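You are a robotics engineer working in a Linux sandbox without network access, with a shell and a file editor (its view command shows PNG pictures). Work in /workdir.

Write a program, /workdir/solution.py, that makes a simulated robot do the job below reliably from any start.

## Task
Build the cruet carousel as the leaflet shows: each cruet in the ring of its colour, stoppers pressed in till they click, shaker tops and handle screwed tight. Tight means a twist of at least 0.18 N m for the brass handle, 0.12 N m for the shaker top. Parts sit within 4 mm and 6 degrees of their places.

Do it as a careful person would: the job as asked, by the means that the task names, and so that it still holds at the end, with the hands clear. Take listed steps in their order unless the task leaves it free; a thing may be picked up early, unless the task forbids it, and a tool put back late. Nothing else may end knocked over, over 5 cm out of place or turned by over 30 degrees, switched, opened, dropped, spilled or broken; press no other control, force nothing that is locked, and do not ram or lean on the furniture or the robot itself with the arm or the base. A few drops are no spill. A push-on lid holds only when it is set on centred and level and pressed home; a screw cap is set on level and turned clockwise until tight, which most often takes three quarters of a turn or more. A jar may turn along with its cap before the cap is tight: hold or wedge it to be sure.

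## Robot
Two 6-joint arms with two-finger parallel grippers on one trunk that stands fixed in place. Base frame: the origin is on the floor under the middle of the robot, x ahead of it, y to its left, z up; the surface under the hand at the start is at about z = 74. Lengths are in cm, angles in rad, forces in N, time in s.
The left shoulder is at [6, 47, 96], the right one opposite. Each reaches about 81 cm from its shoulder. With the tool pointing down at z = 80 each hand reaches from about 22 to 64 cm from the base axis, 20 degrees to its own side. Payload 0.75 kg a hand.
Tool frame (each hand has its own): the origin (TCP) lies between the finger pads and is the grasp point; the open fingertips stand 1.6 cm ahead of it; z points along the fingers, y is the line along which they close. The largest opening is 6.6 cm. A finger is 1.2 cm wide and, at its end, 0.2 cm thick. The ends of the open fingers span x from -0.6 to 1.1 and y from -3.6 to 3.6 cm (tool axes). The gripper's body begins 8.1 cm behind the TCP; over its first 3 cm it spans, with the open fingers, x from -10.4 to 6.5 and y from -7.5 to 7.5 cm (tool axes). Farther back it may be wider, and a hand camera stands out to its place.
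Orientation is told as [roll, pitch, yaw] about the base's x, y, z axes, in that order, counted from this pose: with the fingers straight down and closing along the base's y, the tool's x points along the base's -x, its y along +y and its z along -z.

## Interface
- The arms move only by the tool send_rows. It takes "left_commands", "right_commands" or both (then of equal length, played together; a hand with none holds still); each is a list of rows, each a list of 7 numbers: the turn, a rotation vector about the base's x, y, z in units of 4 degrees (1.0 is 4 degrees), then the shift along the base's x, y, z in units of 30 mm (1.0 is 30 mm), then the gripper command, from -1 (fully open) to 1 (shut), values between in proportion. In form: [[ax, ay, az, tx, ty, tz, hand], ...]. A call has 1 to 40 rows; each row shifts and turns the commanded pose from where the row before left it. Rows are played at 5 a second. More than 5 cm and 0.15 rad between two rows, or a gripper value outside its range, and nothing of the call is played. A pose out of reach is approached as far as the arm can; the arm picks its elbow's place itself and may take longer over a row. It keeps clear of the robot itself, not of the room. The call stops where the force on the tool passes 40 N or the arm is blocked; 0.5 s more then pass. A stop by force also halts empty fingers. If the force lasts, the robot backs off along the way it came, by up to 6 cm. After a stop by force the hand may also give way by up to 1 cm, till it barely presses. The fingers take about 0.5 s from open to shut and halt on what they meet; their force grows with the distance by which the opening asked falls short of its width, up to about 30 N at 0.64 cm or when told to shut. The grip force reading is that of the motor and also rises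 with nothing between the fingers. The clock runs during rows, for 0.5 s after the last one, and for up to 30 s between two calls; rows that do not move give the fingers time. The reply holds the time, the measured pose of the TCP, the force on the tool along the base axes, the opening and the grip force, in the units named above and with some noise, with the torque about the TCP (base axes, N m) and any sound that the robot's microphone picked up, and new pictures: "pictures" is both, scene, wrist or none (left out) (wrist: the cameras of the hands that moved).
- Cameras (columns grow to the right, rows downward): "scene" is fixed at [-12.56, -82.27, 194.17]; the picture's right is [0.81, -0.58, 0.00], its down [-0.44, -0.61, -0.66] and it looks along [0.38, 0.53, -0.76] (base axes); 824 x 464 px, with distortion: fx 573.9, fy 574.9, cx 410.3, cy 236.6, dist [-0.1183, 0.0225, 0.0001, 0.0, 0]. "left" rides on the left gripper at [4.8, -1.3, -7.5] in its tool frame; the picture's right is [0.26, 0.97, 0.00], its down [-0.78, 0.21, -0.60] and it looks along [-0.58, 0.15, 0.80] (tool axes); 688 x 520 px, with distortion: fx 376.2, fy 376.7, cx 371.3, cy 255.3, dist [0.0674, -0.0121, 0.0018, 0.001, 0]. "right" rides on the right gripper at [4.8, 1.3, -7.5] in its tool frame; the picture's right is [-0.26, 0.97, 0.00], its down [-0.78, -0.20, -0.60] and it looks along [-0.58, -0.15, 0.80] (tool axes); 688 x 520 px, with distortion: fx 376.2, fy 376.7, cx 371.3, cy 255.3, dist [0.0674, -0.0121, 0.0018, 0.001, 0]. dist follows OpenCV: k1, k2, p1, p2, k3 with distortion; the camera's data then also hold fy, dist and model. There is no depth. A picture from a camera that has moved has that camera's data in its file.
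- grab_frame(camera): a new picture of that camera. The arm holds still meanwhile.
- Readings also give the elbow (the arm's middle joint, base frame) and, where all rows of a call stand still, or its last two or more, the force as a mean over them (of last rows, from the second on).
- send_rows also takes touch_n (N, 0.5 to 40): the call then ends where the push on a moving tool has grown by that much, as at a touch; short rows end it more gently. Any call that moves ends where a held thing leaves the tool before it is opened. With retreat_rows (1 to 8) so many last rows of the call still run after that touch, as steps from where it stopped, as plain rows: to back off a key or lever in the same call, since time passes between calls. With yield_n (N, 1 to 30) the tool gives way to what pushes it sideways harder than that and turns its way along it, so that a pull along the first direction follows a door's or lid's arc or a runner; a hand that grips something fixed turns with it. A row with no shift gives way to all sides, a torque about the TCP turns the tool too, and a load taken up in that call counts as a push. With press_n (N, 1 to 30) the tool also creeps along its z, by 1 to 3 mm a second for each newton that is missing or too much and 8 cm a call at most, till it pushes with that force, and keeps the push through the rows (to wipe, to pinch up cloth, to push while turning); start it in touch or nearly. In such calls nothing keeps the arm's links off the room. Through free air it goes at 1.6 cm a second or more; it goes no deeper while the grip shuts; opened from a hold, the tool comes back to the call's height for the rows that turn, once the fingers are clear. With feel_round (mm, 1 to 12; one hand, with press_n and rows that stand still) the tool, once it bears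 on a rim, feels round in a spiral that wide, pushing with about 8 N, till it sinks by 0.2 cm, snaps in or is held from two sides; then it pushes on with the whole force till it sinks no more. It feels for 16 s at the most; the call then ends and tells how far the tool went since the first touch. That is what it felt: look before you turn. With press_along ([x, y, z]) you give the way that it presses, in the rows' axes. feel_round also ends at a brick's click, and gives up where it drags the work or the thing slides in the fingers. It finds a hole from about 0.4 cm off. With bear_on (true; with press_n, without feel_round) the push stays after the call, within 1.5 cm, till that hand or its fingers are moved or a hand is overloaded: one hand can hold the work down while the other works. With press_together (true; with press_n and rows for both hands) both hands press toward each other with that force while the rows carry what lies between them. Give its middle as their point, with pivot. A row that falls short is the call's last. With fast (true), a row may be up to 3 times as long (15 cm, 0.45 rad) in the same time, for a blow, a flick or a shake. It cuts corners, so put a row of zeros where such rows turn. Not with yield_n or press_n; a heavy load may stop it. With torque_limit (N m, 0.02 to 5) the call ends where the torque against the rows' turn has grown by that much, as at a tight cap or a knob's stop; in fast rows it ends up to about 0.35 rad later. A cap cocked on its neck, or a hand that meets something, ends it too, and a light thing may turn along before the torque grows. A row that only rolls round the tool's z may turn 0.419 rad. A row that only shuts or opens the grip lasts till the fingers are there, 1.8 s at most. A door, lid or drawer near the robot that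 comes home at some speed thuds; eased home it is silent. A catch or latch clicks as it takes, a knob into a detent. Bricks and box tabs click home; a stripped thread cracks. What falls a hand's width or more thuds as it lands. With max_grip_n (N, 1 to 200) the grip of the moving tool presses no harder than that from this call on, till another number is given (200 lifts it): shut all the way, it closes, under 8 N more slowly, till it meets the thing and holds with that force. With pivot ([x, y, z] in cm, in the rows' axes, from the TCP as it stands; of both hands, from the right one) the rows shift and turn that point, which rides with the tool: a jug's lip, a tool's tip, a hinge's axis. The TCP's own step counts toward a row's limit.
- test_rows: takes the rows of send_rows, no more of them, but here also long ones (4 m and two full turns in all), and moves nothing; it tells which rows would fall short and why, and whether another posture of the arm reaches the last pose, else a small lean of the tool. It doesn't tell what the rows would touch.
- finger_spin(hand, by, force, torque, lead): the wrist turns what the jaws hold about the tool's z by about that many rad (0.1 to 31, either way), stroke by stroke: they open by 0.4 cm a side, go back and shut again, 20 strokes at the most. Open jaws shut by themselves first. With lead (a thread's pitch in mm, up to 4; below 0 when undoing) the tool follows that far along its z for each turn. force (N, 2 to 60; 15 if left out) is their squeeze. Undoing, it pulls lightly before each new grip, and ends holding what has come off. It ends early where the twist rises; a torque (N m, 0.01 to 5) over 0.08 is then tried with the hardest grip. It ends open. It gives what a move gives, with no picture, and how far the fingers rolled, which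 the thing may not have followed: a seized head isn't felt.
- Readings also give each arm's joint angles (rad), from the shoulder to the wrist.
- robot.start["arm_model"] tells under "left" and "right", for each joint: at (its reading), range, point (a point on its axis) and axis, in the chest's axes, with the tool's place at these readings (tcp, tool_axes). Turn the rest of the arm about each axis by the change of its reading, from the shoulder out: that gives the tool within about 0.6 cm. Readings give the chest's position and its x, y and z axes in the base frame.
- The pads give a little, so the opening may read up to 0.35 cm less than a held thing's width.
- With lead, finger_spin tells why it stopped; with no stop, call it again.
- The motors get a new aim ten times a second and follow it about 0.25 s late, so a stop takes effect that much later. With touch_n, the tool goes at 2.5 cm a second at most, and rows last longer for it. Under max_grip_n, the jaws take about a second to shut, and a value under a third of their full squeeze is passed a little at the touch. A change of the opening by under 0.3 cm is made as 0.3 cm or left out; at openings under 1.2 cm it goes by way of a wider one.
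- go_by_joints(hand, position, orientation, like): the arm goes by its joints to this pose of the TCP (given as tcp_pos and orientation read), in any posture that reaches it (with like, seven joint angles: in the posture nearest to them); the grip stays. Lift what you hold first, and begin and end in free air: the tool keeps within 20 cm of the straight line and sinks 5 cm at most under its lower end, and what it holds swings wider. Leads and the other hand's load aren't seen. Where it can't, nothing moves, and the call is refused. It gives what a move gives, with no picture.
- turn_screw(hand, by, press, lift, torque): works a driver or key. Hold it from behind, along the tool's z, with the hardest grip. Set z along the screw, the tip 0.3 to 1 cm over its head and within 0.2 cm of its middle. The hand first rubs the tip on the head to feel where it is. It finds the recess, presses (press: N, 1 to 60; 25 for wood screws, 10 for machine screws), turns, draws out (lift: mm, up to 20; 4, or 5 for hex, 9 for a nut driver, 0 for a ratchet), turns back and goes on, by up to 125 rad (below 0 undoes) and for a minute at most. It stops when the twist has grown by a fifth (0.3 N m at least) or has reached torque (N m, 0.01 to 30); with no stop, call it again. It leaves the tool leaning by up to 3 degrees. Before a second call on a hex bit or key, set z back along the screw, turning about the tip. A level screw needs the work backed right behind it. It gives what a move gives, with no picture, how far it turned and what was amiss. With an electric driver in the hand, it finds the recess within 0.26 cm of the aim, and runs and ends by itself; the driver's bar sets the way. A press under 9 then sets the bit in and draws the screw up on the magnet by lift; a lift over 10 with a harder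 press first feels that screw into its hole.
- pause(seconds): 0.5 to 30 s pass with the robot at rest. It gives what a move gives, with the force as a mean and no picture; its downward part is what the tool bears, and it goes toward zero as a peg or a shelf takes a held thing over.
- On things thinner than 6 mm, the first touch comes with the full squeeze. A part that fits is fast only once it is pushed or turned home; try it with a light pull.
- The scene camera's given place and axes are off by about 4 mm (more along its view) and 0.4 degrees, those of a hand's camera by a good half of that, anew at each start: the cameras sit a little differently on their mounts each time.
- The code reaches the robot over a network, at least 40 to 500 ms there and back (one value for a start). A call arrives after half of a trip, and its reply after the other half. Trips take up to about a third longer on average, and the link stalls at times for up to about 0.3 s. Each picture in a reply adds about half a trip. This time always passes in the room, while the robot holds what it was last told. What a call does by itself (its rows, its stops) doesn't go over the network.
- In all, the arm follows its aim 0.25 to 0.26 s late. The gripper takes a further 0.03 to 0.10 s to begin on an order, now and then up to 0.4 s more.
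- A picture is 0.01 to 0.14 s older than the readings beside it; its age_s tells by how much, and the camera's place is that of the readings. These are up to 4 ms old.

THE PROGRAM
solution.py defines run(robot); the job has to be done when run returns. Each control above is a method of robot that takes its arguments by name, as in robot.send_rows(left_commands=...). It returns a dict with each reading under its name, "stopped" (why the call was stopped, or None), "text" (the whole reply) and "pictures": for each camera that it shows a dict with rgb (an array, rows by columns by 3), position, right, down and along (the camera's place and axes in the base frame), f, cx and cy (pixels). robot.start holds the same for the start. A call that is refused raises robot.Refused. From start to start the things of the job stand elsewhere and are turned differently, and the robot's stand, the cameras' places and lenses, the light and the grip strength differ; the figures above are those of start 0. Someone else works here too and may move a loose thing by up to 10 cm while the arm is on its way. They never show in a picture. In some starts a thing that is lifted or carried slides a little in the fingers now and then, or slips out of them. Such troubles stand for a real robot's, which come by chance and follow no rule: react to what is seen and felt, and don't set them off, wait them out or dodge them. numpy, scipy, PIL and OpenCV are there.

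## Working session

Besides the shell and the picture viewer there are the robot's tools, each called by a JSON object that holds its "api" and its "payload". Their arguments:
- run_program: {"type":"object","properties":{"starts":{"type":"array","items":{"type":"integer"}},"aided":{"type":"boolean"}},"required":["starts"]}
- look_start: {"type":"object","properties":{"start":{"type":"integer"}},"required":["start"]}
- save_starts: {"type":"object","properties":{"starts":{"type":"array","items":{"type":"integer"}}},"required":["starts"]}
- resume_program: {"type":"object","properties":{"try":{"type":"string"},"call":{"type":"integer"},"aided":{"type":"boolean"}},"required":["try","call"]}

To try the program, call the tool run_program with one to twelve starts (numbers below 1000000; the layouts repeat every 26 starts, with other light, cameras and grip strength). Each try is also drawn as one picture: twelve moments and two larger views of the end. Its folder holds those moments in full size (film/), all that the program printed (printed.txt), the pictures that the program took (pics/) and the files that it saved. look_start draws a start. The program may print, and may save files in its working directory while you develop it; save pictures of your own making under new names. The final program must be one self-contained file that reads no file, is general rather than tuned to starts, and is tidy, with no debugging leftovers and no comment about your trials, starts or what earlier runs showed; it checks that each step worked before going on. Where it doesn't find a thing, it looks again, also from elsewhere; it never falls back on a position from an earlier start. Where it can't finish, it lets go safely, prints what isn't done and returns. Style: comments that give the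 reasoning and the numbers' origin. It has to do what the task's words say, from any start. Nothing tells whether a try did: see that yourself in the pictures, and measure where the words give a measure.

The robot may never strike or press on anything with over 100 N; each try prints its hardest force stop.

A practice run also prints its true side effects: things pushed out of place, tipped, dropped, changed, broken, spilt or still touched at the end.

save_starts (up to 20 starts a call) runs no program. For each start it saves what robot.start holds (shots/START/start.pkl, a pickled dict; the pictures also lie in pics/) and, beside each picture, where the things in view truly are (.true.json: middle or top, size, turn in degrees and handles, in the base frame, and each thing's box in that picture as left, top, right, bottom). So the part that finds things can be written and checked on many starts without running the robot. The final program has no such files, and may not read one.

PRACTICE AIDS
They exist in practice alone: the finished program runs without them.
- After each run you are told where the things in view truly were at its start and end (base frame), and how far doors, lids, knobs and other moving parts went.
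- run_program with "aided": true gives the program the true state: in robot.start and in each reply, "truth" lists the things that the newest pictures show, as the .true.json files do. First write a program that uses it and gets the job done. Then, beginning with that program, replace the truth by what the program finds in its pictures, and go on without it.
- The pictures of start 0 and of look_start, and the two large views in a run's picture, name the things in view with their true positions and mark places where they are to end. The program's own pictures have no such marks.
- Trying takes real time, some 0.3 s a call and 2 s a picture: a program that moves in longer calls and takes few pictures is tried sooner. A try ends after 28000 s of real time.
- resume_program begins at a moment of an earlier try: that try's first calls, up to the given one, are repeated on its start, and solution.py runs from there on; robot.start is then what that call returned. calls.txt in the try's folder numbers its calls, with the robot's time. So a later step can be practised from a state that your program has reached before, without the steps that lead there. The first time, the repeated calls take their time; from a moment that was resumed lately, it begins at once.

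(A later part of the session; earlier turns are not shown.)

```bash
cd /workdir; ls; wc -l src/*; ls dev
```

```text
__pycache__
dev
pics
runs
shots
solution.py
src
start0
v
   155 src/a_kin.py
   147 src/b_view.py
    95 src/c_calib.py
   327 src/d_shape.py
    60 src/e_parts.py
   262 src/f_find.py
   290 src/g_arm.py
   120 src/h_plan.py
   157 src/i_work.py
   177 src/j_scout.py
   181 src/k_carousel.py
   224 src/l_hands.py
   192 src/m_turn.py
   207 src/z_run.py
  2594 total
ba0.py
build.sh
cache1.pkl
cache24.pkl
cal0.pkl
cal0b.pkl
cal3.pkl
cal9.pkl
cam0.py
cfg
dev.sh
devrun.py
ed.py
err0.py
err1.py
ex1.py
ex10.py
ex11.py
ex12.py
ex13.py
ex14.py
ex15.py
ex16.py
ex17.py
ex2.py
ex3.py
ex4.py
ex5.py
ex6.py
ex7.py
ex8.py
ex9.py
ex_lib.py
exlib.py
go.sh
heat.py
kin0.py
lg
lib.py
mkcache.py
mock.py
mont.py
prof.py
sf.py
sh.py
src_old1
src_old2
stiff.py
stop
t1.py
t10.py
t11.py
t12.py
t13.py
t14.py
t15.py
t16.py
t17.py
t18.py
t19.py
t2.py
t20.py
t21.py
t22.py
t23.py
t24.py
t25.py
t26.py
t27.py
t28.py
t29.py
t3.py
t30.py
t31.py
t32.py
t33.py
t34.py
t4.py
t5.py
t6.py
t7.py
t8.py
t9.py
tools.py
tr.py
tr0b.pkl
u1.py
u2.py
u3.py
u4.py
u5.py
u6.py
v.py
w1.py
w2.py
w3.pkl
w3.py
w4.pkl
w4.py
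w5.py
w6.py
w7.py
w8.py
w9.py
wrap.py
zz.py
```

```bash
cd /workdir; cat src/z_run.py
```

```text
# The leaflet's order, after the foot; within a group any order will do.
ORDER = (("cage",), ("ball",), ("platter",), ("collar",), ("handle",), CRUETS, ("lid",), ("stopper",), ("top",))
PATIENCE = 10  # tries without progress, after which the job is given up


class Job(Turner):
    """The leaflet's steps. What is done next follows from what is seen to be done, so trouble only sets it back."""

    def __init__(self, robot):
        super().__init__(robot)
        self.foot_placed = False
        self.checked = True

    def unmounted(self, kind):
        return [thing for thing in self.bench.things if thing.kind == kind and thing not in self.carousel.seats]

    def missing(self, kinds):
        """A kind for each part of these kinds that is neither mounted nor known to lie somewhere."""
        return [kind for kind in kinds for _ in range(self.carousel.lacks(kind) - len(self.unmounted(kind)))]

    def due(self):
        """The kinds of the parts that may be mounted next."""
        groups = ([kind for kind in kinds if self.carousel.lacks(kind)] for kinds in ORDER)
        return next(filter(None, groups), [])

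    def find_parts(self):
        self.scout.take_stock()
        self.carousel.foot, = self.unmounted("foot")
        self.scout.find(self.missing(COUNTS))

    def place_foot(self):
        """Draws the foot to where both arms can work on it, clear of the trays and of what lies about."""
        bench, foot = self.bench, self.carousel.foot
        # The table ends 3.6 cm before the trays, and the arms' plate needs some distance.
        front = max(33.0, min(tray.border(1.0)[0][:, 0].min() for tray in bench.trays) + 5.5)
        places = np.array([(x, y, TABLE) for x in np.arange(front, 64.0, 0.5) for y in np.arange(-20.0, 20.0, 0.5)])
        ways = foot.pose.p + np.linspace(0.3, 1.0, 4)[:, None, None] * (places - foot.pose.p)
        rooms = [tray.outside(ways) - 0.3 for tray in bench.trays]
        rooms += [thing.away(ways) - thing.radius - 1.0 for thing in bench.things if thing is not foot]
        room = np.min(rooms, axis=(0, 1)) - foot.radius

        def cost(points):
            left, right = (arm.distance(points) for arm in bench.arms)
            # The right arm has most to do; and whichever is nearer should reach the handle without a lean.
            return np.maximum(left, right + 1.0) + 0.3 * np.maximum(np.minimum(left, right), 54.0)

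        costs = cost(places) + 0.1 * foot.away(places) + 5.0 * np.maximum(1.5 - room, 0.0)
        if costs.min() < cost(foot.pose.p) - 2.0:
            self.drag(places[costs.argmin()])
            self.checked = False
        self.foot_placed = True

    def best_plan(self, thing, seat):
        return self.bench.plan(thing, frames_at(seat.place(max(seat.lowest, 0.0))), seat.catches[0] + 2.5)

    def fit_one(self):
        """Mounts whichever of the parts that are due is easiest just now, or sets one up for that."""
        carousel, kinds = self.carousel, self.due()
        self.scout.find(self.missing(kinds))
        things = sorted((thing for kind in kinds for thing in self.unmounted(kind)), key=lambda t: -t.away(carousel.foot.pose.p))
        if not things:
            raise Trouble("a %s can't be found" % kinds[0])
        things = [thing for thing in things if thing.away(carousel.foot.pose.p) < 10.0] or things  # it may block a seat
        nearest = {thing.kind: thing for thing in things if thing.upright()}
        if not nearest:
            return self.set_up(things[-1])
        options = [(self.best_plan(thing, seat), thing, seat) for kind, thing in nearest.items() for seat in carousel.open_seats(kind)]
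        plan, thing, seat = max(options, key=lambda option: option[0].merit)
        if carousel.foot.away(seat.place()) > 1.0:
            # Spin the rotor first where that makes the work a good deal easier.
            arm = plan.arm or min(self.bench.arms, key=lambda a: a.distance(thing.middle()))
            angle = carousel.spin_to_face(seat.place(), arm)
            carousel.arrange(angle)
            gain = self.best_plan(thing, seat).merit - max(plan.merit, -10.0)
            carousel.arrange(-angle)
            if gain > 0.35:
                self.bring_round(seat, arm)
                plan = self.best_plan(thing, seat)
        if not plan.sound():
            return self.set_up(thing)
        self.mount(thing, seat, plan)
        self.checked = self.due() != ["platter"]  # a last look at the balls before it covers them

    def fasten(self):
        thing = next(thing for thing, seat in self.carousel.seats.items() if seat.loose)
        if thing.kind == "stopper":
            self.press(thing)
        else:
            self.screw(thing)
            self.checked = False

    def shows(self, views):
        """Whether the views show the carousel. A platter that has gone missing may have slid down the spindle."""
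        for seat in self.carousel.open_seats("platter") if "platter" in self.missing(self.due()) else ():
            platter = Thing("platter", Pose(seat.place()))
            if self.carousel.takes(views, platter, seat):
                self.bench.things.append(platter)
        return self.carousel.see(views)

    def overview(self):
        """Pictures of the carousel from three sides. If it has been moved, it is searched for."""
        carousel, scout = self.carousel, self.scout
        views = scout.views_around(carousel.foot.pose.p, [(0, 0)] * 3, 30.0)
        if self.shows(views):
            return views
        disc, before = carousel.rotor or carousel.foot, carousel.foot.pose
        for chart in scout.searches(before.p):
            for trial in candidates(chart, disc.kind, Pose(UP * disc.pose.p[2]), scout.free(chart, 5.0, *carousel.parts()), 1):
                carousel.foot.pose = Pose(trial.pose.p, before.R)
                carousel.arrange()
                views = scout.views_around(trial.pose.p, [(0, 0)] * 3, 30.0)
                if self.shows(views):
                    self.foot_placed = bool(carousel.seats)
                    return views
        carousel.foot.pose = before
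        carousel.arrange()
        raise Trouble("the carousel can't be found")

    def review(self):
        """Looks the carousel over, and brings the notes on what is mounted up to date."""
        carousel, views = self.carousel, self.overview()
        if carousel.rotor and carousel.rotor.kind == "platter" and not carousel.rings:
            carousel.read_rings(views)
        hosts = [seat.host for seat in carousel.seats.values()]
        for thing, seat in list(carousel.seats.items()):
            if seat.turned and not seat.loose:  # a third of a centimetre is more than the pictures err by
                seat.loose = carousel.measure(views, thing, seat) and thing.pose.p[2] > seat.place()[2] + 0.33
            trapped = (thing is carousel.rotor or thing in hosts or seat.turned > math.pi
                       or (thing.kind == "collar" and not carousel.lacks("handle"))
                       or (thing.kind == "stopper" and not seat.loose))
            if not (trapped or (carousel.measure(views, thing, seat) and seat.holds(thing))):
                del carousel.seats[thing]
                self.scout.miss(thing)
        # A part that has gone missing may lie in its seat, or askew on it.
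        for kind in set(self.missing(self.due())):
            for seat in carousel.open_seats(kind):
                thing = Thing(kind, Pose(seat.place()))
                if self.missing([kind]) and carousel.measure(views, thing, seat) and self.scout.looks_right(thing, views):
                    self.bench.things.append(thing)
                    if seat.holds(thing):
                        carousel.add(thing, seat)
        carousel.arrange()

    def free_hand(self, arm):
        """Sets down what a hand holds, or notes what it has lost, and lifts it clear."""
        if arm.held and arm.has_lost():
            arm.held.pose = arm.held_pose()
            self.scout.miss(arm.held)
            arm.held = None
        if arm.held:
            self.put_back(arm)
        else:
            self.let_go(arm)

    def steps_left(self):
        """What is still to be done, in order, as (words, action)."""
        carousel = self.carousel
        steps = [("find the parts", self.find_parts)] * (carousel.foot is None)
        steps += [("place the foot", self.place_foot)] * (not self.foot_placed)
        steps += [("fasten the " + thing.kind, self.fasten) for thing, seat in carousel.seats.items() if seat.loose]
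        steps += [("mount a " + kind, self.fit_one) for kinds in ORDER for kind in kinds for _ in range(carousel.lacks(kind))]
        return steps

    def advance(self):
        """After trouble, or work that may have shifted something, it looks the carousel over; else it does a step."""
        if self.checked:
            return self.steps_left()[0][1]()
        for arm in self.bench.arms:
            self.free_hand(arm)
        if self.carousel.foot:
            self.review()
        self.checked = True

    def work(self):
        fewest, idle = math.inf, 0
        while (self.steps_left() or not self.checked) and idle < 2 * PATIENCE:
            try:
                self.advance()
            except Trouble as trouble:
                print("Looking again, since %s." % trouble)
                self.checked = False
            left = len(self.steps_left())
            fewest, idle = min(fewest, left), 0 if left < fewest else idle + 1

    def clear_hand(self, arm):
        """Leaves a hand empty and away from the work, whatever has happened."""
        try:
            self.free_hand(arm)
        except Trouble:  # then its load is lowered right here, till it rests on something
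            pose = arm.pose()
            arm.push(pose.shifted(UP * (TRAY + TIP_Z - pose.p[2])), touch_n=12)
            self.let_go(arm)
        self.bench.park(arm)


def run(robot):
    job = Job(robot)
    job.work()
    for arm in job.bench.arms:
        try:
            job.clear_hand(arm)
        except Trouble as trouble:
            print("The %s hand stays where it is, since %s." % (arm.side, trouble))
    left = [words for words, _ in job.steps_left()] + ["check the result"] * (not job.checked)
    print("Not done: %s." % "; ".join(left) if left else "The carousel is built.")
```

```bash
cd /workdir; cat src/l_hands.py
```

```text
def slides(tool, part, reach, swing):
    """The twists by which a part can have slid between the pads: along them, and about the line between them."""
    spins = np.outer(np.arange(-round(swing / 0.08), round(swing / 0.08) + 1) * 0.08, tool.R[:, 1])
    shifts = shift_grid(tool.R[:, 0], tool.R[:, 2], reach, max(0.07, reach / 10))
    return np.concatenate([shifts + np.r_[np.cross(spin, part.pose.p - tool.p), spin] for spin in spins])


def swung(pose, centre, angle):
    """A pose turned about the upright line through centre."""
    R = turn(UP * angle)
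    return Pose(centre - R @ centre, R) @ pose


class Hands:
    """Taking parts, and putting them down or into their seats."""

    def __init__(self, robot):
        self.bench = Bench(Link(robot))
        self.scout, self.carousel = Scout(self.bench), Carousel(self.bench)

    def over(self, arm, goal):
        """A pose for the empty hand well above another."""
        top = self.bench.clear_above(arm, goal)
        return arm.within_reach(top.shifted(UP * max(0.0, OVER_TRAYS - top.p[2])))

    def sight(self, thing, views):
        """Finds a loose part close to where it was."""
        things = self.bench.things
        if thing.kind != "ball":
            scan([thing], shift_grid(X_AXIS, Y_AXIS, 0.6, 0.08), views, things)
        if len(thing.pieces) > 1:
            find_spin(thing, views)
        if fit([([thing], (0.25, 0.25, 0, 0, 0, 0.08))], views, things)[thing] < SEEN:
            self.scout.miss(thing)
            raise Trouble("the %s is not where it was" % thing.kind)

    def see_carousel(self, views):
        if not self.carousel.see(views):
            raise Trouble("the carousel is not where it was")

    def close_on(self, arm, kind, goal, force):
        """Lowers the open hand onto a part and grips it.

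        It comes down in stages that each make up for the last one's miss: some parts offer only 7 mm to grip.
        """
        for pose in (arm.within_reach(self.bench.clear_above(arm, goal)), goal.shifted(UP * 0.5)):
            if arm.pose().p[2] > pose.p[2]:
                if arm.lower(pose, pace=1.5, touch_n=20) or arm.pose().p[2] > pose.p[2] + 1.0:
                    raise Trouble("the hand met something on its way down to the %s" % kind)
        for _ in range(2):
            if arm.pose().p[2] > goal.p[2] + 0.15:
                arm.lower(goal, pace=0.3)
        arm.shut(force)
        if abs(arm.width - GRIPS[kind][0] + 0.15) > 0.4:  # the pads give by up to 3.5 mm
            raise Trouble("the fingers missed the %s" % kind)

    def pick(self, thing, plan):
        arm, bench, goal = plan.arm, self.bench, plan.take @ plan.grip
        # The camera looks ahead of the fingers, so a hand that leans outward has the part below its picture.
        blind = self.over(arm, goal).local(thing.middle())[0] > 2.5
        if blind:
            self.sight(thing, bench.view_of(thing.middle(), 23.0))
        bench.make_way(arm, thing.middle())
        arm.ask_opening(open_for(thing.kind))
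        bench.travel(arm, self.over(arm, goal))
        if not blind:
            self.sight(thing, [arm.look()])
        frame = min(frames_of(thing), key=lambda f: np.linalg.norm(f.R - plan.take.R))
        try:
            self.close_on(arm, thing.kind, frame @ plan.grip, 20 if thing.kind == "ball" else 30)  # a ball can squirt out
        except Trouble:
            self.scout.miss(thing)
            raise
        arm.held, arm.hold = thing, arm.pose().inverse() @ thing.pose
        arm.hold.p[1] -= arm.hold.apply(UP * GRIPS[thing.kind][2])[1]  # the fingers have centred it
        bench.rise(arm)

    def let_go(self, arm):
        """Opens the fingers to where they have most room, lest one of them drags the part along, and lifts the hand."""
        arm.relax()
        pose = arm.pose()
        if arm.held:
            arm.held.pose, arm.held = arm.held_pose(), None
        if arm.grip == 1.0:
            posts = self.bench.posts()
            posts = posts[posts[:, 3] > pose.apply(UP * TIP_Z)[2] + 0.3]
            widths = np.minimum(arm.opening + RELEASE * np.array([1.0, 1.4, 1.9, 2.4]), FULL_OPENING)
            arm.set_opening(max(widths, key=lambda width: gap(pose.apply(finger_points(width)), posts)))
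        self.bench.rise(arm)

    def look(self, arm, host=None):
        """Measures how the part lies in the hand and, in the same pictures, where its host is.

        Tells whether the part shows in the hand about as it was taken.
        """
        views, things, part = self.bench.views(arm), self.bench.things, arm.held
        loose = [([part], (0.1, 0.1, 0.1, 0.03, 0.03, 0.03))]
        if host:
            self.see_carousel(views)
            loose.append((self.carousel.parts(), (0.05, 0.05, 0.03, 0.003, 0.003, 0.01)))
            if host.kind in CRUETS:  # it has 1.3 mm of play in its ring
                scan([host], shift_grid(X_AXIS, Y_AXIS, 0.22, 0.05), views, things)
                loose.append(([host], (0.08, 0.08, 0.03, 0.005, 0.005, 0)))
        tool, trials = views[0].tool, []
        # If it shows poorly, it may have slid in the fingers; but a wide search also finds more by chance.
        for reach, swing, chance in ((0.4, 0.0, 0.0), (1.2, 0.5, 0.04)):
            part.pose = tool @ arm.hold
            if part.kind != "ball":
                scan([part], slides(tool, part, reach, swing), views, things)
            share = fit(loose, views, things, (4, 3, 2, 2), True)[part]
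            trials.append((share - chance, tool.inverse() @ part.pose))
            if share > LIKELY:
                break
        share, hold = max(trials, key=lambda trial: trial[0])
        if share > SEEN:
            arm.hold = hold
        return share > SEEN

    def passes(self, arm, seat, R, catch, aside):
        """Pushes the part 5 mm past a height at which it could catch; tells whether it went."""
        arm.push(arm.holding_at(seat.place(catch - 0.5) + aside, R), pace=0.5)
        x, y, z = arm.held_pose().p - seat.place()
        return z < catch - 0.17 and math.hypot(x, y) < 0.5

    def insert(self, arm, seat, R):
        """Brings the held part into its seat, with the hand's axes near R."""
        bench, entry = self.bench, seat.catches[0]
        near = arm.holding_at(seat.place(entry + 2.5), R)
        bench.watch(arm, seat.place(entry), [near.shifted(-UP * 2.0), near.shifted(UP * 4.0)])
        top = arm.within_reach(bench.clear_above(arm, near))
        bench.travel(arm, top)
        if top.p[2] > near.p[2] + 0.6:  # the way down passes close by other parts
            self.look(arm, seat.host)
        for attempt in range(7):
            arm.approach(arm.holding_at(seat.place(entry + 1.0), R), pace=1.5)
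            if not self.look(arm, seat.host):
                raise Trouble("the %s does not lie in the hand as it should" % arm.held.kind)
            # After two failures the pictures may be off by a millimetre: try all round.
            aside = heading(2.4 * attempt) * (0.12 if attempt > 1 else 0.0)
            arm.line_up(arm.holding_at(seat.place(entry + 0.35) + aside, R), seat.tolerance)
            if all(self.passes(arm, seat, R, catch, aside) for catch in seat.catches):
                arm.push(arm.holding_at(seat.place(seat.lowest) + aside, R), pace=0.6)
                return
        raise Trouble("the %s does not go in" % arm.held.kind)

    def mount(self, thing, seat, plan):
        """Takes a part to its seat, and makes sure that it stays there."""
        arm = plan.arm
        self.pick(thing, plan)
        self.bench.link.clicked = False
        self.insert(arm, seat, (plan.put @ plan.grip).R)
        self.let_go(arm)
        if not self.carousel.takes(self.bench.views(arm), thing, seat):
            self.scout.miss(thing)
            raise Trouble("the %s does not show in its seat" % thing.kind)

    def free_spots(self, thing):
        """The roomiest places on the trays for a part, preferring those near it and near a shoulder."""
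        bench = self.bench
        grid = np.array([(x, y, 0.0) for x in np.arange(-14, 15.0) for y in np.arange(-13, 14.0)])
        spots = np.concatenate([tray.pose.apply(grid) for tray in bench.trays])
        spots[:, 2] = TRAY
        posts = bench.posts(thing)
        posts = posts[posts[:, 3] > TRAY + 0.2]
        room = (np.linalg.norm(spots[:, None, :2] - posts[:, :2], axis=2) - posts[:, 2]).min(axis=1) - thing.size
        far = np.min([arm.distance(spots) for arm in bench.arms], axis=0)
        merit = np.minimum(room, 4.0) - 0.04 * thing.away(spots) - 0.1 * np.abs(far - 46.0) - 100.0 * (room < 0.3)
        best = []
        while len(best) < 3 and (not best or merit.max() > -50.0):
            best.append(spots[merit.argmax()])
            merit[np.linalg.norm(spots - best[-1], axis=1) < 4.0] = -math.inf
        return best

    def put_down(self, arm, frame, R):
        """Sets the held part down in a frame, with the hand's axes near R."""
        bench, thing, axis = self.bench, arm.held, frame.R[:, 2]
        bench.make_way(arm, frame.p)
        bench.observer = None
        bench.travel(arm, arm.within_reach(bench.clear_above(arm, arm.holding_at(frame.p, R, axis), 2.0)))
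        known = self.look(arm)
        arm.approach(arm.holding_at(frame.p + UP * 0.6, R, axis), pace=1.2)
        arm.push(arm.holding_at(frame.p - UP * 0.2, R, axis), pace=0.3)
        self.let_go(arm)
        thing.pose = Pose([*thing.pose.p[:2], frame.p[2]], frame.R)
        if not known:  # a search will tell which way up it is
            self.scout.miss(thing)

    def put_back(self, arm):
        """Returns the held part to a tray, the way up that it is."""
        thing = arm.held
        self.bench.rise(arm)
        thing.pose = arm.held_pose()
        rest = min(rests(thing.kind), key=lambda r: abs(r.tilt() - thing.pose.tilt()))
        frames = [resting(thing.kind, rest, spot, k * math.pi / 12) for spot in self.free_spots(thing) for k in range(24)]
        x, y, _ = thing.pose.R[:, 2]
        grip = Pose(thing.pose.p, turn(UP * math.atan2(y, x)) @ rest.R).inverse() @ arm.pose()
        _, frame = best_stance(arm, frames, grip, arm.opening + RELEASE, self.bench.posts(), None, 3.0)
        if frame is None:
            raise Trouble("there is no place for the %s" % thing.kind)
        self.put_down(arm, frame, (frame @ grip).R)

    def set_up(self, thing):
        """Moves a part one step nearer to standing upright in a roomy place.

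        One that is upside down, or lies where the hand can't raise it, is first laid down crosswise to
        the arm: there the wrist can lean either way.
        """
        bench, spots, now = self.bench, self.free_spots(thing), thing.pose
        stood = [frame for spot in spots for frame in frames_at(spot)]
        plan = Plan() if thing.inverted() else bench.plan(thing, stood, 3.0)
        for spot, yaw in itertools.product(spots, (1.8, -1.8, 1.2, -1.2, 2.4, -2.4)):
            if plan.sound() or thing.upright():
                break
            bearing = min(bench.arms, key=lambda arm: arm.distance(spot)).bearing(spot)
            laid = thing.pose = resting(thing.kind, rests(thing.kind)[1], spot, bearing + yaw)
            raisable, thing.pose = bench.plan(thing, stood, 3.0).sound(), now
            if raisable:
                plan = bench.plan(thing, frames_at(laid.p, laid.R[:, 2]), 3.0)
        if not plan.sound():
            raise Trouble("there is no clear grip for the %s" % thing.kind)
        self.pick(thing, plan)
        self.put_down(plan.arm, plan.put, (plan.put @ plan.grip).R)
```

```bash
cd /workdir; cat src/g_arm.py src/h_plan.py
```

```text
FULL_OPENING = 6.6
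WRIST_REACH = 59.2  # shoulder to wrist; the arm is straight at 60.6, and steers badly just before


class Trouble(Exception):
    """A step did not go as planned."""


class Slipped(Trouble):
    """A part has left the hand."""


def row(twist, grip):
    """A row of send_rows: turns count in 4 degrees, shifts in 3 cm."""
    return [float(x) for x in np.r_[np.degrees(twist[3:]) / 4, twist[:3] / 3, grip]]


class Link:
    """The line to the robot; keeps the newest readings and notes when a click is heard."""

    def __init__(self, robot):
        self.robot = robot
        self.reply = dict(robot.start)
        self.clicked = False

    def call(self, name, **arguments):
        try:
            answer = getattr(self.robot, name)(**arguments)
        except self.robot.Refused as refusal:
            raise Trouble("the robot refused: %s" % refusal) from refusal
        self.reply.update(answer)
        sounds = " ".join(line for line in answer["text"].splitlines() if line.startswith("heard"))
        self.clicked |= "snap" in sounds or "click" in sounds
        return answer

    def send(self, rows_by_arm, **options):
        """Plays rows, 40 at a call, for one hand or both; returns why they were stopped, or None."""
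        length = max(len(rows) for rows in rows_by_arm.values())
        for first in range(0, length, 40):
            commands = {arm.side + "_commands": (rows + arm.still(length - len(rows)))[first:first + 40]
                        for arm, rows in rows_by_arm.items()}
            if self.call("send_rows", **commands, **options)["stopped"]:
                for arm in rows_by_arm:  # after a stop the command is the measured pose
                    arm.slack, arm.strain = np.zeros(6), np.zeros(6)
                break
        return self.reply["stopped"]


class Arm:
    """Moves one hand to true poses, in spite of reading errors and joint friction."""

    # A joint follows its command only once that leads by PLAY, and then pushes by STIFF (N m per rad)
    # for each further lead. Both are from comparing commands with readings.
    PLAY = np.radians([0.2, 0.65, 0.25, 0.2, 0.25, 0.3])
    STIFF = np.array([43.0, 265.0, 227.0, 10.4, 37.0, 10.4])
    RUN = np.radians([0.7, 1.6, 0.8, 1.0, 1.0, 1.5])  # a run well beyond the play

    def __init__(self, link, side):
        self.link, self.side = link, side
        self.sign = 1.0 if side == "left" else -1.0
        self.chain = Chain(link.reply, side)
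        self.eye = np.array([4.8, -1.3 * self.sign, -7.5])  # its camera, in tool axes
        self.slack = np.zeros(6)  # how far each joint's command is thought to lead it
        self.strain = np.zeros(6)  # and how much farther, since something is in the hand's way
        self.aim = None
        self.grip = -1.0
        self.held, self.hold, self.width = None, None, 0.0  # the part in the hand, its pose in tool axes, its width

    def reading(self, name):
        return self.link.reply[self.side + "_" + name]

    @property
    def opening(self):
        return float(self.reading("grip_width"))

    def read_pose(self):
        return Pose(self.reading("tcp_pos"), Rotation.from_euler("xyz", self.reading("orientation")).as_matrix() @ TOOL_DOWN)

    def joints(self):
        """Read joint angles, sharpened by the tool's pose, which is told more finely."""
        q = np.array(self.reading("joint angles"))[Chain.JOINTS]
        miss = self.chain.frames(q)[0].twist_to(self.read_pose())
        J = self.chain.jacobian(q) * np.array([1, 1, 1, 20, 20, 20])[:, None]
        return q + np.linalg.solve(J.T @ J + 0.5 * np.eye(6), J.T @ (miss * [1, 1, 1, 20, 20, 20]))

    def pose(self):
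        return self.chain.correction(self.joints()) @ self.read_pose()

    def held_pose(self):
        return self.pose() @ self.hold

    def bearing(self, point):
        """The heading from the shoulder to a point."""
        return math.atan2(point[1] - self.chain.shoulder[1], point[0] - self.chain.shoulder[0])

    def distance(self, points):
        """The level distance from the shoulder."""
        return np.linalg.norm(points[..., :2] - self.chain.shoulder[:2], axis=-1)

    def reach_left(self, pose):
        """How much nearer than its limit the wrist is for this pose (cm)."""
        wrist = pose.p - pose.R[:, 2] * np.linalg.norm(self.chain.tool.p - self.chain.points[4])
        return WRIST_REACH - np.linalg.norm(wrist - self.chain.shoulder - self.chain.errors[12:15])

    def within_reach(self, pose):
        """The pose, drawn in towards the shoulder as far as is needed."""
        while self.reach_left(pose) < 0 and self.distance(pose.p) > 20.0:
            pose = pose.shifted(-0.3 * heading(self.bearing(pose.p)))
        return pose

    def joints_for(self, pose):
        """The joint readings at which the hand truly has this pose; None if it can't."""
        q = self.chain.solve(self.chain.base().inverse() @ pose) if self.reach_left(pose) > -0.9 else None
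        if q is None:
            return None
        q = q - self.chain.errors[:6]
        inside = (q > self.chain.limits[:, 0] + 0.04) & (q < self.chain.limits[:, 1] - 0.04)
        return q if inside.all() and q[4] > 0.12 else None

    def turns_through(self, poses):
        """Whether the hand can go through these poses without a joint meeting its limit."""
        path = [self.joints_for(pose) for pose in poses[::4] + poses[-1:]]
        return all(q is not None for q in path) and np.abs(np.diff(path, axis=0)).max() < 1.5

    def must_reach(self, pose):
        q = self.joints_for(pose)
        if q is None:
            raise Trouble("the %s hand can't reach %s" % (self.side, np.round(pose.p, 1)))
        return q

    def way(self, start, goal, pace):
        """Joint angles a row apart from start to goal, with gentle ends and at most pace cm a row.

        The wrist's joints turn evenly, so they never pass a limit. The fingertips go straight but
        for a bend round the shoulder, so the way is in reach if both its ends are.
        """
        a, b = self.chain.true_pose(start).p, self.chain.true_pose(goal).p
        centre, swing = self.chain.shoulder * [1, 1, 0], wrap(self.bearing(b) - self.bearing(a))
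        rows = max(np.linalg.norm(b - a) / pace, np.linalg.norm(goal - start) / 0.13)
        ramp = min(2, int(rows / 2))
        steps = np.r_[np.arange(1, ramp + 1) / (ramp + 1), np.ones(max(1, math.ceil(rows - ramp)))]
        steps = np.r_[steps, steps[:ramp][::-1]]
        path = []
        for share in np.cumsum(steps) / steps.sum():
            point = centre + turn(UP * swing * share) @ ((1 - share) * (a - centre) + share * turn(-UP * swing) @ (b - centre))
            q = start + (goal - start) * share
            for _ in range(2):
                J = self.chain.jacobian(q)[:3, :3]
                q[:3] += np.linalg.solve(J.T @ J + 10.0 * np.eye(3), J.T @ (point - self.chain.true_pose(q).p))
            path.append(q)
        return path

    def path_through(self, goals, pace):
        """The way through several joint postures; it halts a row at each, as the arm would cut the corner."""
        path = [self.joints()]
        for goal in goals:
            path += self.way(path[-1], goal, pace) + [goal]
        return path[1:-1]

    def still(self, count):
        return [row(np.zeros(6), self.grip)] * count

    def rows_for(self, path):
        """Rows that take the joints along path, each joint's command leading it by its play."""
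        q = self.joints()
        command = self.chain.frames(q + self.slack + self.strain)[0]
        rows, self.strain, self.aim = [], np.zeros(6), path[-1]
        for aim in path:
            # A joint that has hardly anything to do is left in its friction.
            urge = np.clip(np.abs(aim - q) / np.radians(0.12) - 0.25, 0, 1)
            self.slack = self.slack + urge * (np.sign(aim - q) * self.PLAY - self.slack)
            q, target = aim, self.chain.frames(aim + self.slack)[0]
            twist = command.twist_to(target)
            pieces = math.ceil(max(np.linalg.norm(twist[:3]) / 4.9, np.linalg.norm(twist[3:]) / 0.147, 1e-9))
            rows += [row(twist / pieces, self.grip)] * pieces
            command = target
        return rows

    def play(self, rows, **options):
        """Sends rows and makes sure that what the hand held is still in it."""
        stopped = self.link.send({self: rows}, **options)
        if self.held and stopped:
            self.link.send({self: self.still(2)})  # gives empty fingers the time to shut
        if self.held and self.has_lost():
            raise Slipped("the %s slipped out of the hand" % self.held.kind)
        return stopped

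    def has_lost(self):
        return self.opening < self.width - 0.7

    def follow(self, poses):
        """Goes to the first of some poses that lie close together, and on through the others, a row each."""
        path = [self.must_reach(pose) for pose in poses]
        stopped = self.play(self.rows_for(self.way(self.joints(), path[0], 0.5) + path[1:]))
        if stopped:
            raise Trouble(stopped)

    def move(self, *goals, pace=4.0):
        """A move through free air."""
        stopped = self.play(self.rows_for(self.path_through([self.must_reach(goal) for goal in goals], pace)))
        if stopped:
            raise Trouble(stopped)

    def approach(self, goal, pace):
        """Comes to goal from 1.5 cm above, on a last run in which every joint slides one way.

        Joints that have no part in coming down still go by more than their play, so that they all
        stop the same distance behind their commands each time.
        """
        q = self.must_reach(goal)
        down = np.linalg.lstsq(self.chain.jacobian(q), np.r_[-1.5 * UP, 0, 0, 0], rcond=1e-4)[0]
        run = np.where(np.abs(down) > 0.0015, np.sign(down), 1.0) * np.maximum(np.abs(down), self.RUN)
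        path = self.path_through([q - run], pace)
        stopped = self.play(self.rows_for(path + [q - run * share for share in (1.0, 0.65, 0.3, 0.0)]))
        if stopped:
            raise Trouble(stopped)

    def line_up(self, goal, tolerance):
        """Approaches goal again and again, till friction leaves the held part or the fingertips close enough to it."""
        point = self.hold.p if self.held else UP * TIP_Z
        for count in range(2, 9):
            self.approach(goal, pace=1.5)
            if np.linalg.norm((self.pose().apply(point) - goal.apply(point))[:2]) < tolerance:
                break
            # Chance and a steady error both play in: aim off by a shrinking share of each miss.
            self.strain = (1 - 1 / count) * (self.aim - self.joints())

    def push(self, goal, pace=0.5, **options):
        """Moves to a goal that something may keep the hand from."""
        stopped = self.play(self.rows_for(self.way(self.joints(), self.must_reach(goal), pace)), **options)
        if not stopped:
            self.strain = self.aim - self.joints()
        return stopped

    def lower(self, goal, pace, **options):
        """Like push, but from free air: there only friction has kept the hand off its aim, so that is made up for."""
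        self.strain = np.zeros(6)
        return self.push(goal, pace, **options)

    def bear(self, poses, force, **options):
        """Goes through poses, a row each, while pushing on what is there with force (N, base axes).

        Simply aiming deeper would make the soft arm skid outward by half as much. Instead each
        joint's command leads by its own share of the load, so the push is straight.
        """
        path = [q + self.chain.jacobian(q)[:3].T @ force / 100 / self.STIFF for q in map(self.must_reach, poses)]
        before = self.joints() + self.strain
        ramp = [before + (path[0] - before) * share for share in (0.33, 0.67)]
        stopped = self.play(self.rows_for(ramp + path) + self.still(2), **options)
        if not stopped:
            self.strain = self.aim - self.joints()
        return stopped

    def relax(self):
        """Takes the command back to where the hand is, so that it does not jump on letting go."""
        q = self.joints()
        twist = self.chain.frames(q + self.slack + self.strain)[0].twist_to(self.chain.frames(q)[0])
        self.slack, self.strain = np.zeros(6), np.zeros(6)
        self.link.send({self: [row(twist / 3, self.grip)] * 3})

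    def ask_opening(self, width):
        """Sets the opening that the next rows ask for."""
        self.grip = float(np.clip(1 - 2 * width / FULL_OPENING, -1, 1))

    def set_opening(self, width):
        self.ask_opening(width)
        self.link.send({self: self.still(1)})

    def shut(self, force):
        self.grip = 1.0
        self.link.send({self: self.still(1)}, max_grip_n=force)
        self.width = self.opening

    def facing(self, target, distance, yaw, lean):
        """The pose at which the camera sees target from that distance, between the fingertips."""
        R = attitude(yaw, lean)
        return Pose(target - R @ (self.eye + distance * unit(np.array([0.0, 0.0, 2.5]) - self.eye)), R)

    def holding_at(self, point, R, axis=UP):
        """The pose nearest to the axes R at which the held part is at point, along axis."""
        own = R @ self.hold.R[:, 2]
        tip = np.cross(own, axis)
        R = turn(unit(tip) * math.atan2(np.linalg.norm(tip), own @ axis)) @ R
        return Pose(point - R @ self.hold.p, R)

    def look(self):
        picture = self.link.call("grab_frame", camera=self.side)["pictures"][self.side]
        return View(picture, self.chain, self.joints(), self.read_pose(), self.opening)


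# Per kind: the width gripped, the lowest height on the part that a fingertip may come to, and the
# height at which it is best gripped (cm above its underside).
GRIPS = {
    "foot": (1.2, 2.0, 3.4),
    "cage": (2.8, 1.15, 1.5),
    "ball": (2.0, 0.7, 1.0),
    "platter": (3.38, 1.3, 2.4),
    "collar": (2.8, 0.13, 0.5),
    "handle": (2.5, 4.2, 5.25),
    "pepper": (4.0, 2.0, 3.3),
    "salt": (4.0, 2.0, 3.3),
    "chilli": (4.0, 2.2, 3.5),
    "vinegar": (4.0, 2.4, 3.7),
    "soy": (4.0, 2.4, 3.7),
    "lid": (1.38, 1.45, 2.05),
    "stopper": (2.2, 1.1, 1.7),
    "top": (3.32, 0.3, 0.9),
}


def grip_pose(kind, lean, x=PAD_X):
    """The tool's pose in a part's own axes when it holds the part with this lean, at x across the pads."""
    _, lowest, best = GRIPS[kind]
    corner = 0.6 * abs(math.sin(lean))  # a leaning fingertip dips by half its width
    depth = float(np.clip((best - lowest - corner) / math.cos(lean), 0.2, TIP_Z))
    R = attitude(0.0, lean)
    return Pose(UP * (lowest + corner + depth * math.cos(lean)) - R @ [x, 0.0, TIP_Z - depth], R)


def side_grip(kind, lean):
    """Like grip_pose, for turning a part over: the fingertips keep 2 mm off the ground, whether it lies or stands."""
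    width, _, best = GRIPS[kind]
    sine, cosine = abs(math.sin(lean)), math.cos(lean)
    height = best - 0.15
    below = height if cosine > 0 else KINDS[kind][0][0].height - height
    depth = min(TIP_Z, (width / 2 - 0.2 - 0.6 * abs(cosine)) / sine, (below - 0.2 - 0.6 * sine) / max(abs(cosine), 0.01))
    R = attitude(0.0, lean)
    return Pose(UP * height - R @ [PAD_X, 0.0, TIP_Z - max(depth, 0.2)], R)


def gap(points, posts, above=1.0):
    """The least distance from points to posts (x, y, radius, top); height over a post counts above times."""
    low, high = points.min(axis=0), points.max(axis=0)
    grown = posts[:, 2:3] + 3.0
    posts = posts[((posts[:, :2] > low[:2] - grown) & (posts[:, :2] < high[:2] + grown)).all(axis=1)
                  & (posts[:, 3] > low[2] - 3.0)]
    if not len(posts):
        return 3.0
    points = points[points[:, 2] < posts[:, 3].max() + 3.0]
    beside = np.hypot(points[:, :1] - posts[:, 0], points[:, 1:2] - posts[:, 1]) - posts[:, 2]
    over = (points[:, 2:] - posts[:, 3]) * above
    return min(3.0, float(np.where((beside > 0) & (over > 0), np.hypot(beside, over), np.maximum(beside, over)).min()))


def hand_gap(pose, opening, posts, own=None):
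    """How clear the hand is of the posts; of those of the part it grips, only its body has to be.

    Fingertips may come close above a surface: heights are well known, and a touch there does no harm.
    """
    body = gap(pose.apply(BODY_POINTS), posts if own is None else np.r_[posts, own])
    return min(gap(pose.apply(finger_points(opening)), posts, above=6.0), body - 0.4)


def frames_at(point, axis=UP):
    """The axes that a part at point, along axis, can be given for gripping it, as it is round.

    For one that stands they differ in yaw. Round one that lies the fingers have to close level,
    which leaves two.
    """
    if abs(axis[2]) > 0.94:
        axis, ys = UP * np.sign(axis[2]), [heading(math.pi / 2 + k * math.pi / 12) for k in range(24)]
    else:
        ys = [sign * unit(np.cross(UP, axis)) for sign in (1.0, -1.0)]
    return [Pose(point, np.c_[np.cross(y, axis), y, axis]) for y in ys]


def frames_of(thing):
    return frames_at(thing.pose.p, thing.pose.R[:, 2])


def best_stance(arm, frames, grip, opening, posts, own, rise):
    """Among a part's frames the one in which the hand is best off: (merit, frame).

    The hand has to reach it, also rise higher up, and to keep clear on the way down.
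    """
    best = (-math.inf, None)
    for frame in frames:
        pose = frame @ grip
        left = min(arm.reach_left(pose), arm.reach_left(pose.shifted(UP * rise)))
        q = arm.joints_for(pose) if left > 0 else None
        if q is None:
            continue
        # Best are postures near the plain one, which leave the wrist room to turn either way.
        merit = 0.04 * min(left, 6.0) - 0.07 * abs(q[5]) - 0.1 * abs(q[3]) - max(0.0, 0.45 - q[4])
        if merit + 1.0 > best[0]:
            clear = min(hand_gap(pose.shifted(UP * up), opening, posts, own) for up in (0.0, 2.5))
            merit += min(clear, 0.5) + 0.5 * min(clear, 1.0) + 4.0 * min(clear - 0.25, 0.0)
            best = max(best, (merit, frame), key=lambda b: b[0])
    return best


class Plan:
    """How a part is to be moved: the arm, the grip, and the part's frames where it is taken and put."""

    def __init__(self, merit=-math.inf, arm=None, grip=None, take=None, put=None):
        self.merit, self.arm, self.grip, self.take, self.put = merit, arm, grip, take, put

    def sound(self):
        """Whether it is in reach and touches nothing; best_stance gives about 1 for an easy stance."""
        return self.merit > -0.6


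def open_for(kind):
    """The opening on the way down to a part: 8 mm to spare on each side."""
    return min(GRIPS[kind][0] + 1.6, FULL_OPENING)


RELEASE = 1.0  # the fingers open by this much to let go
```

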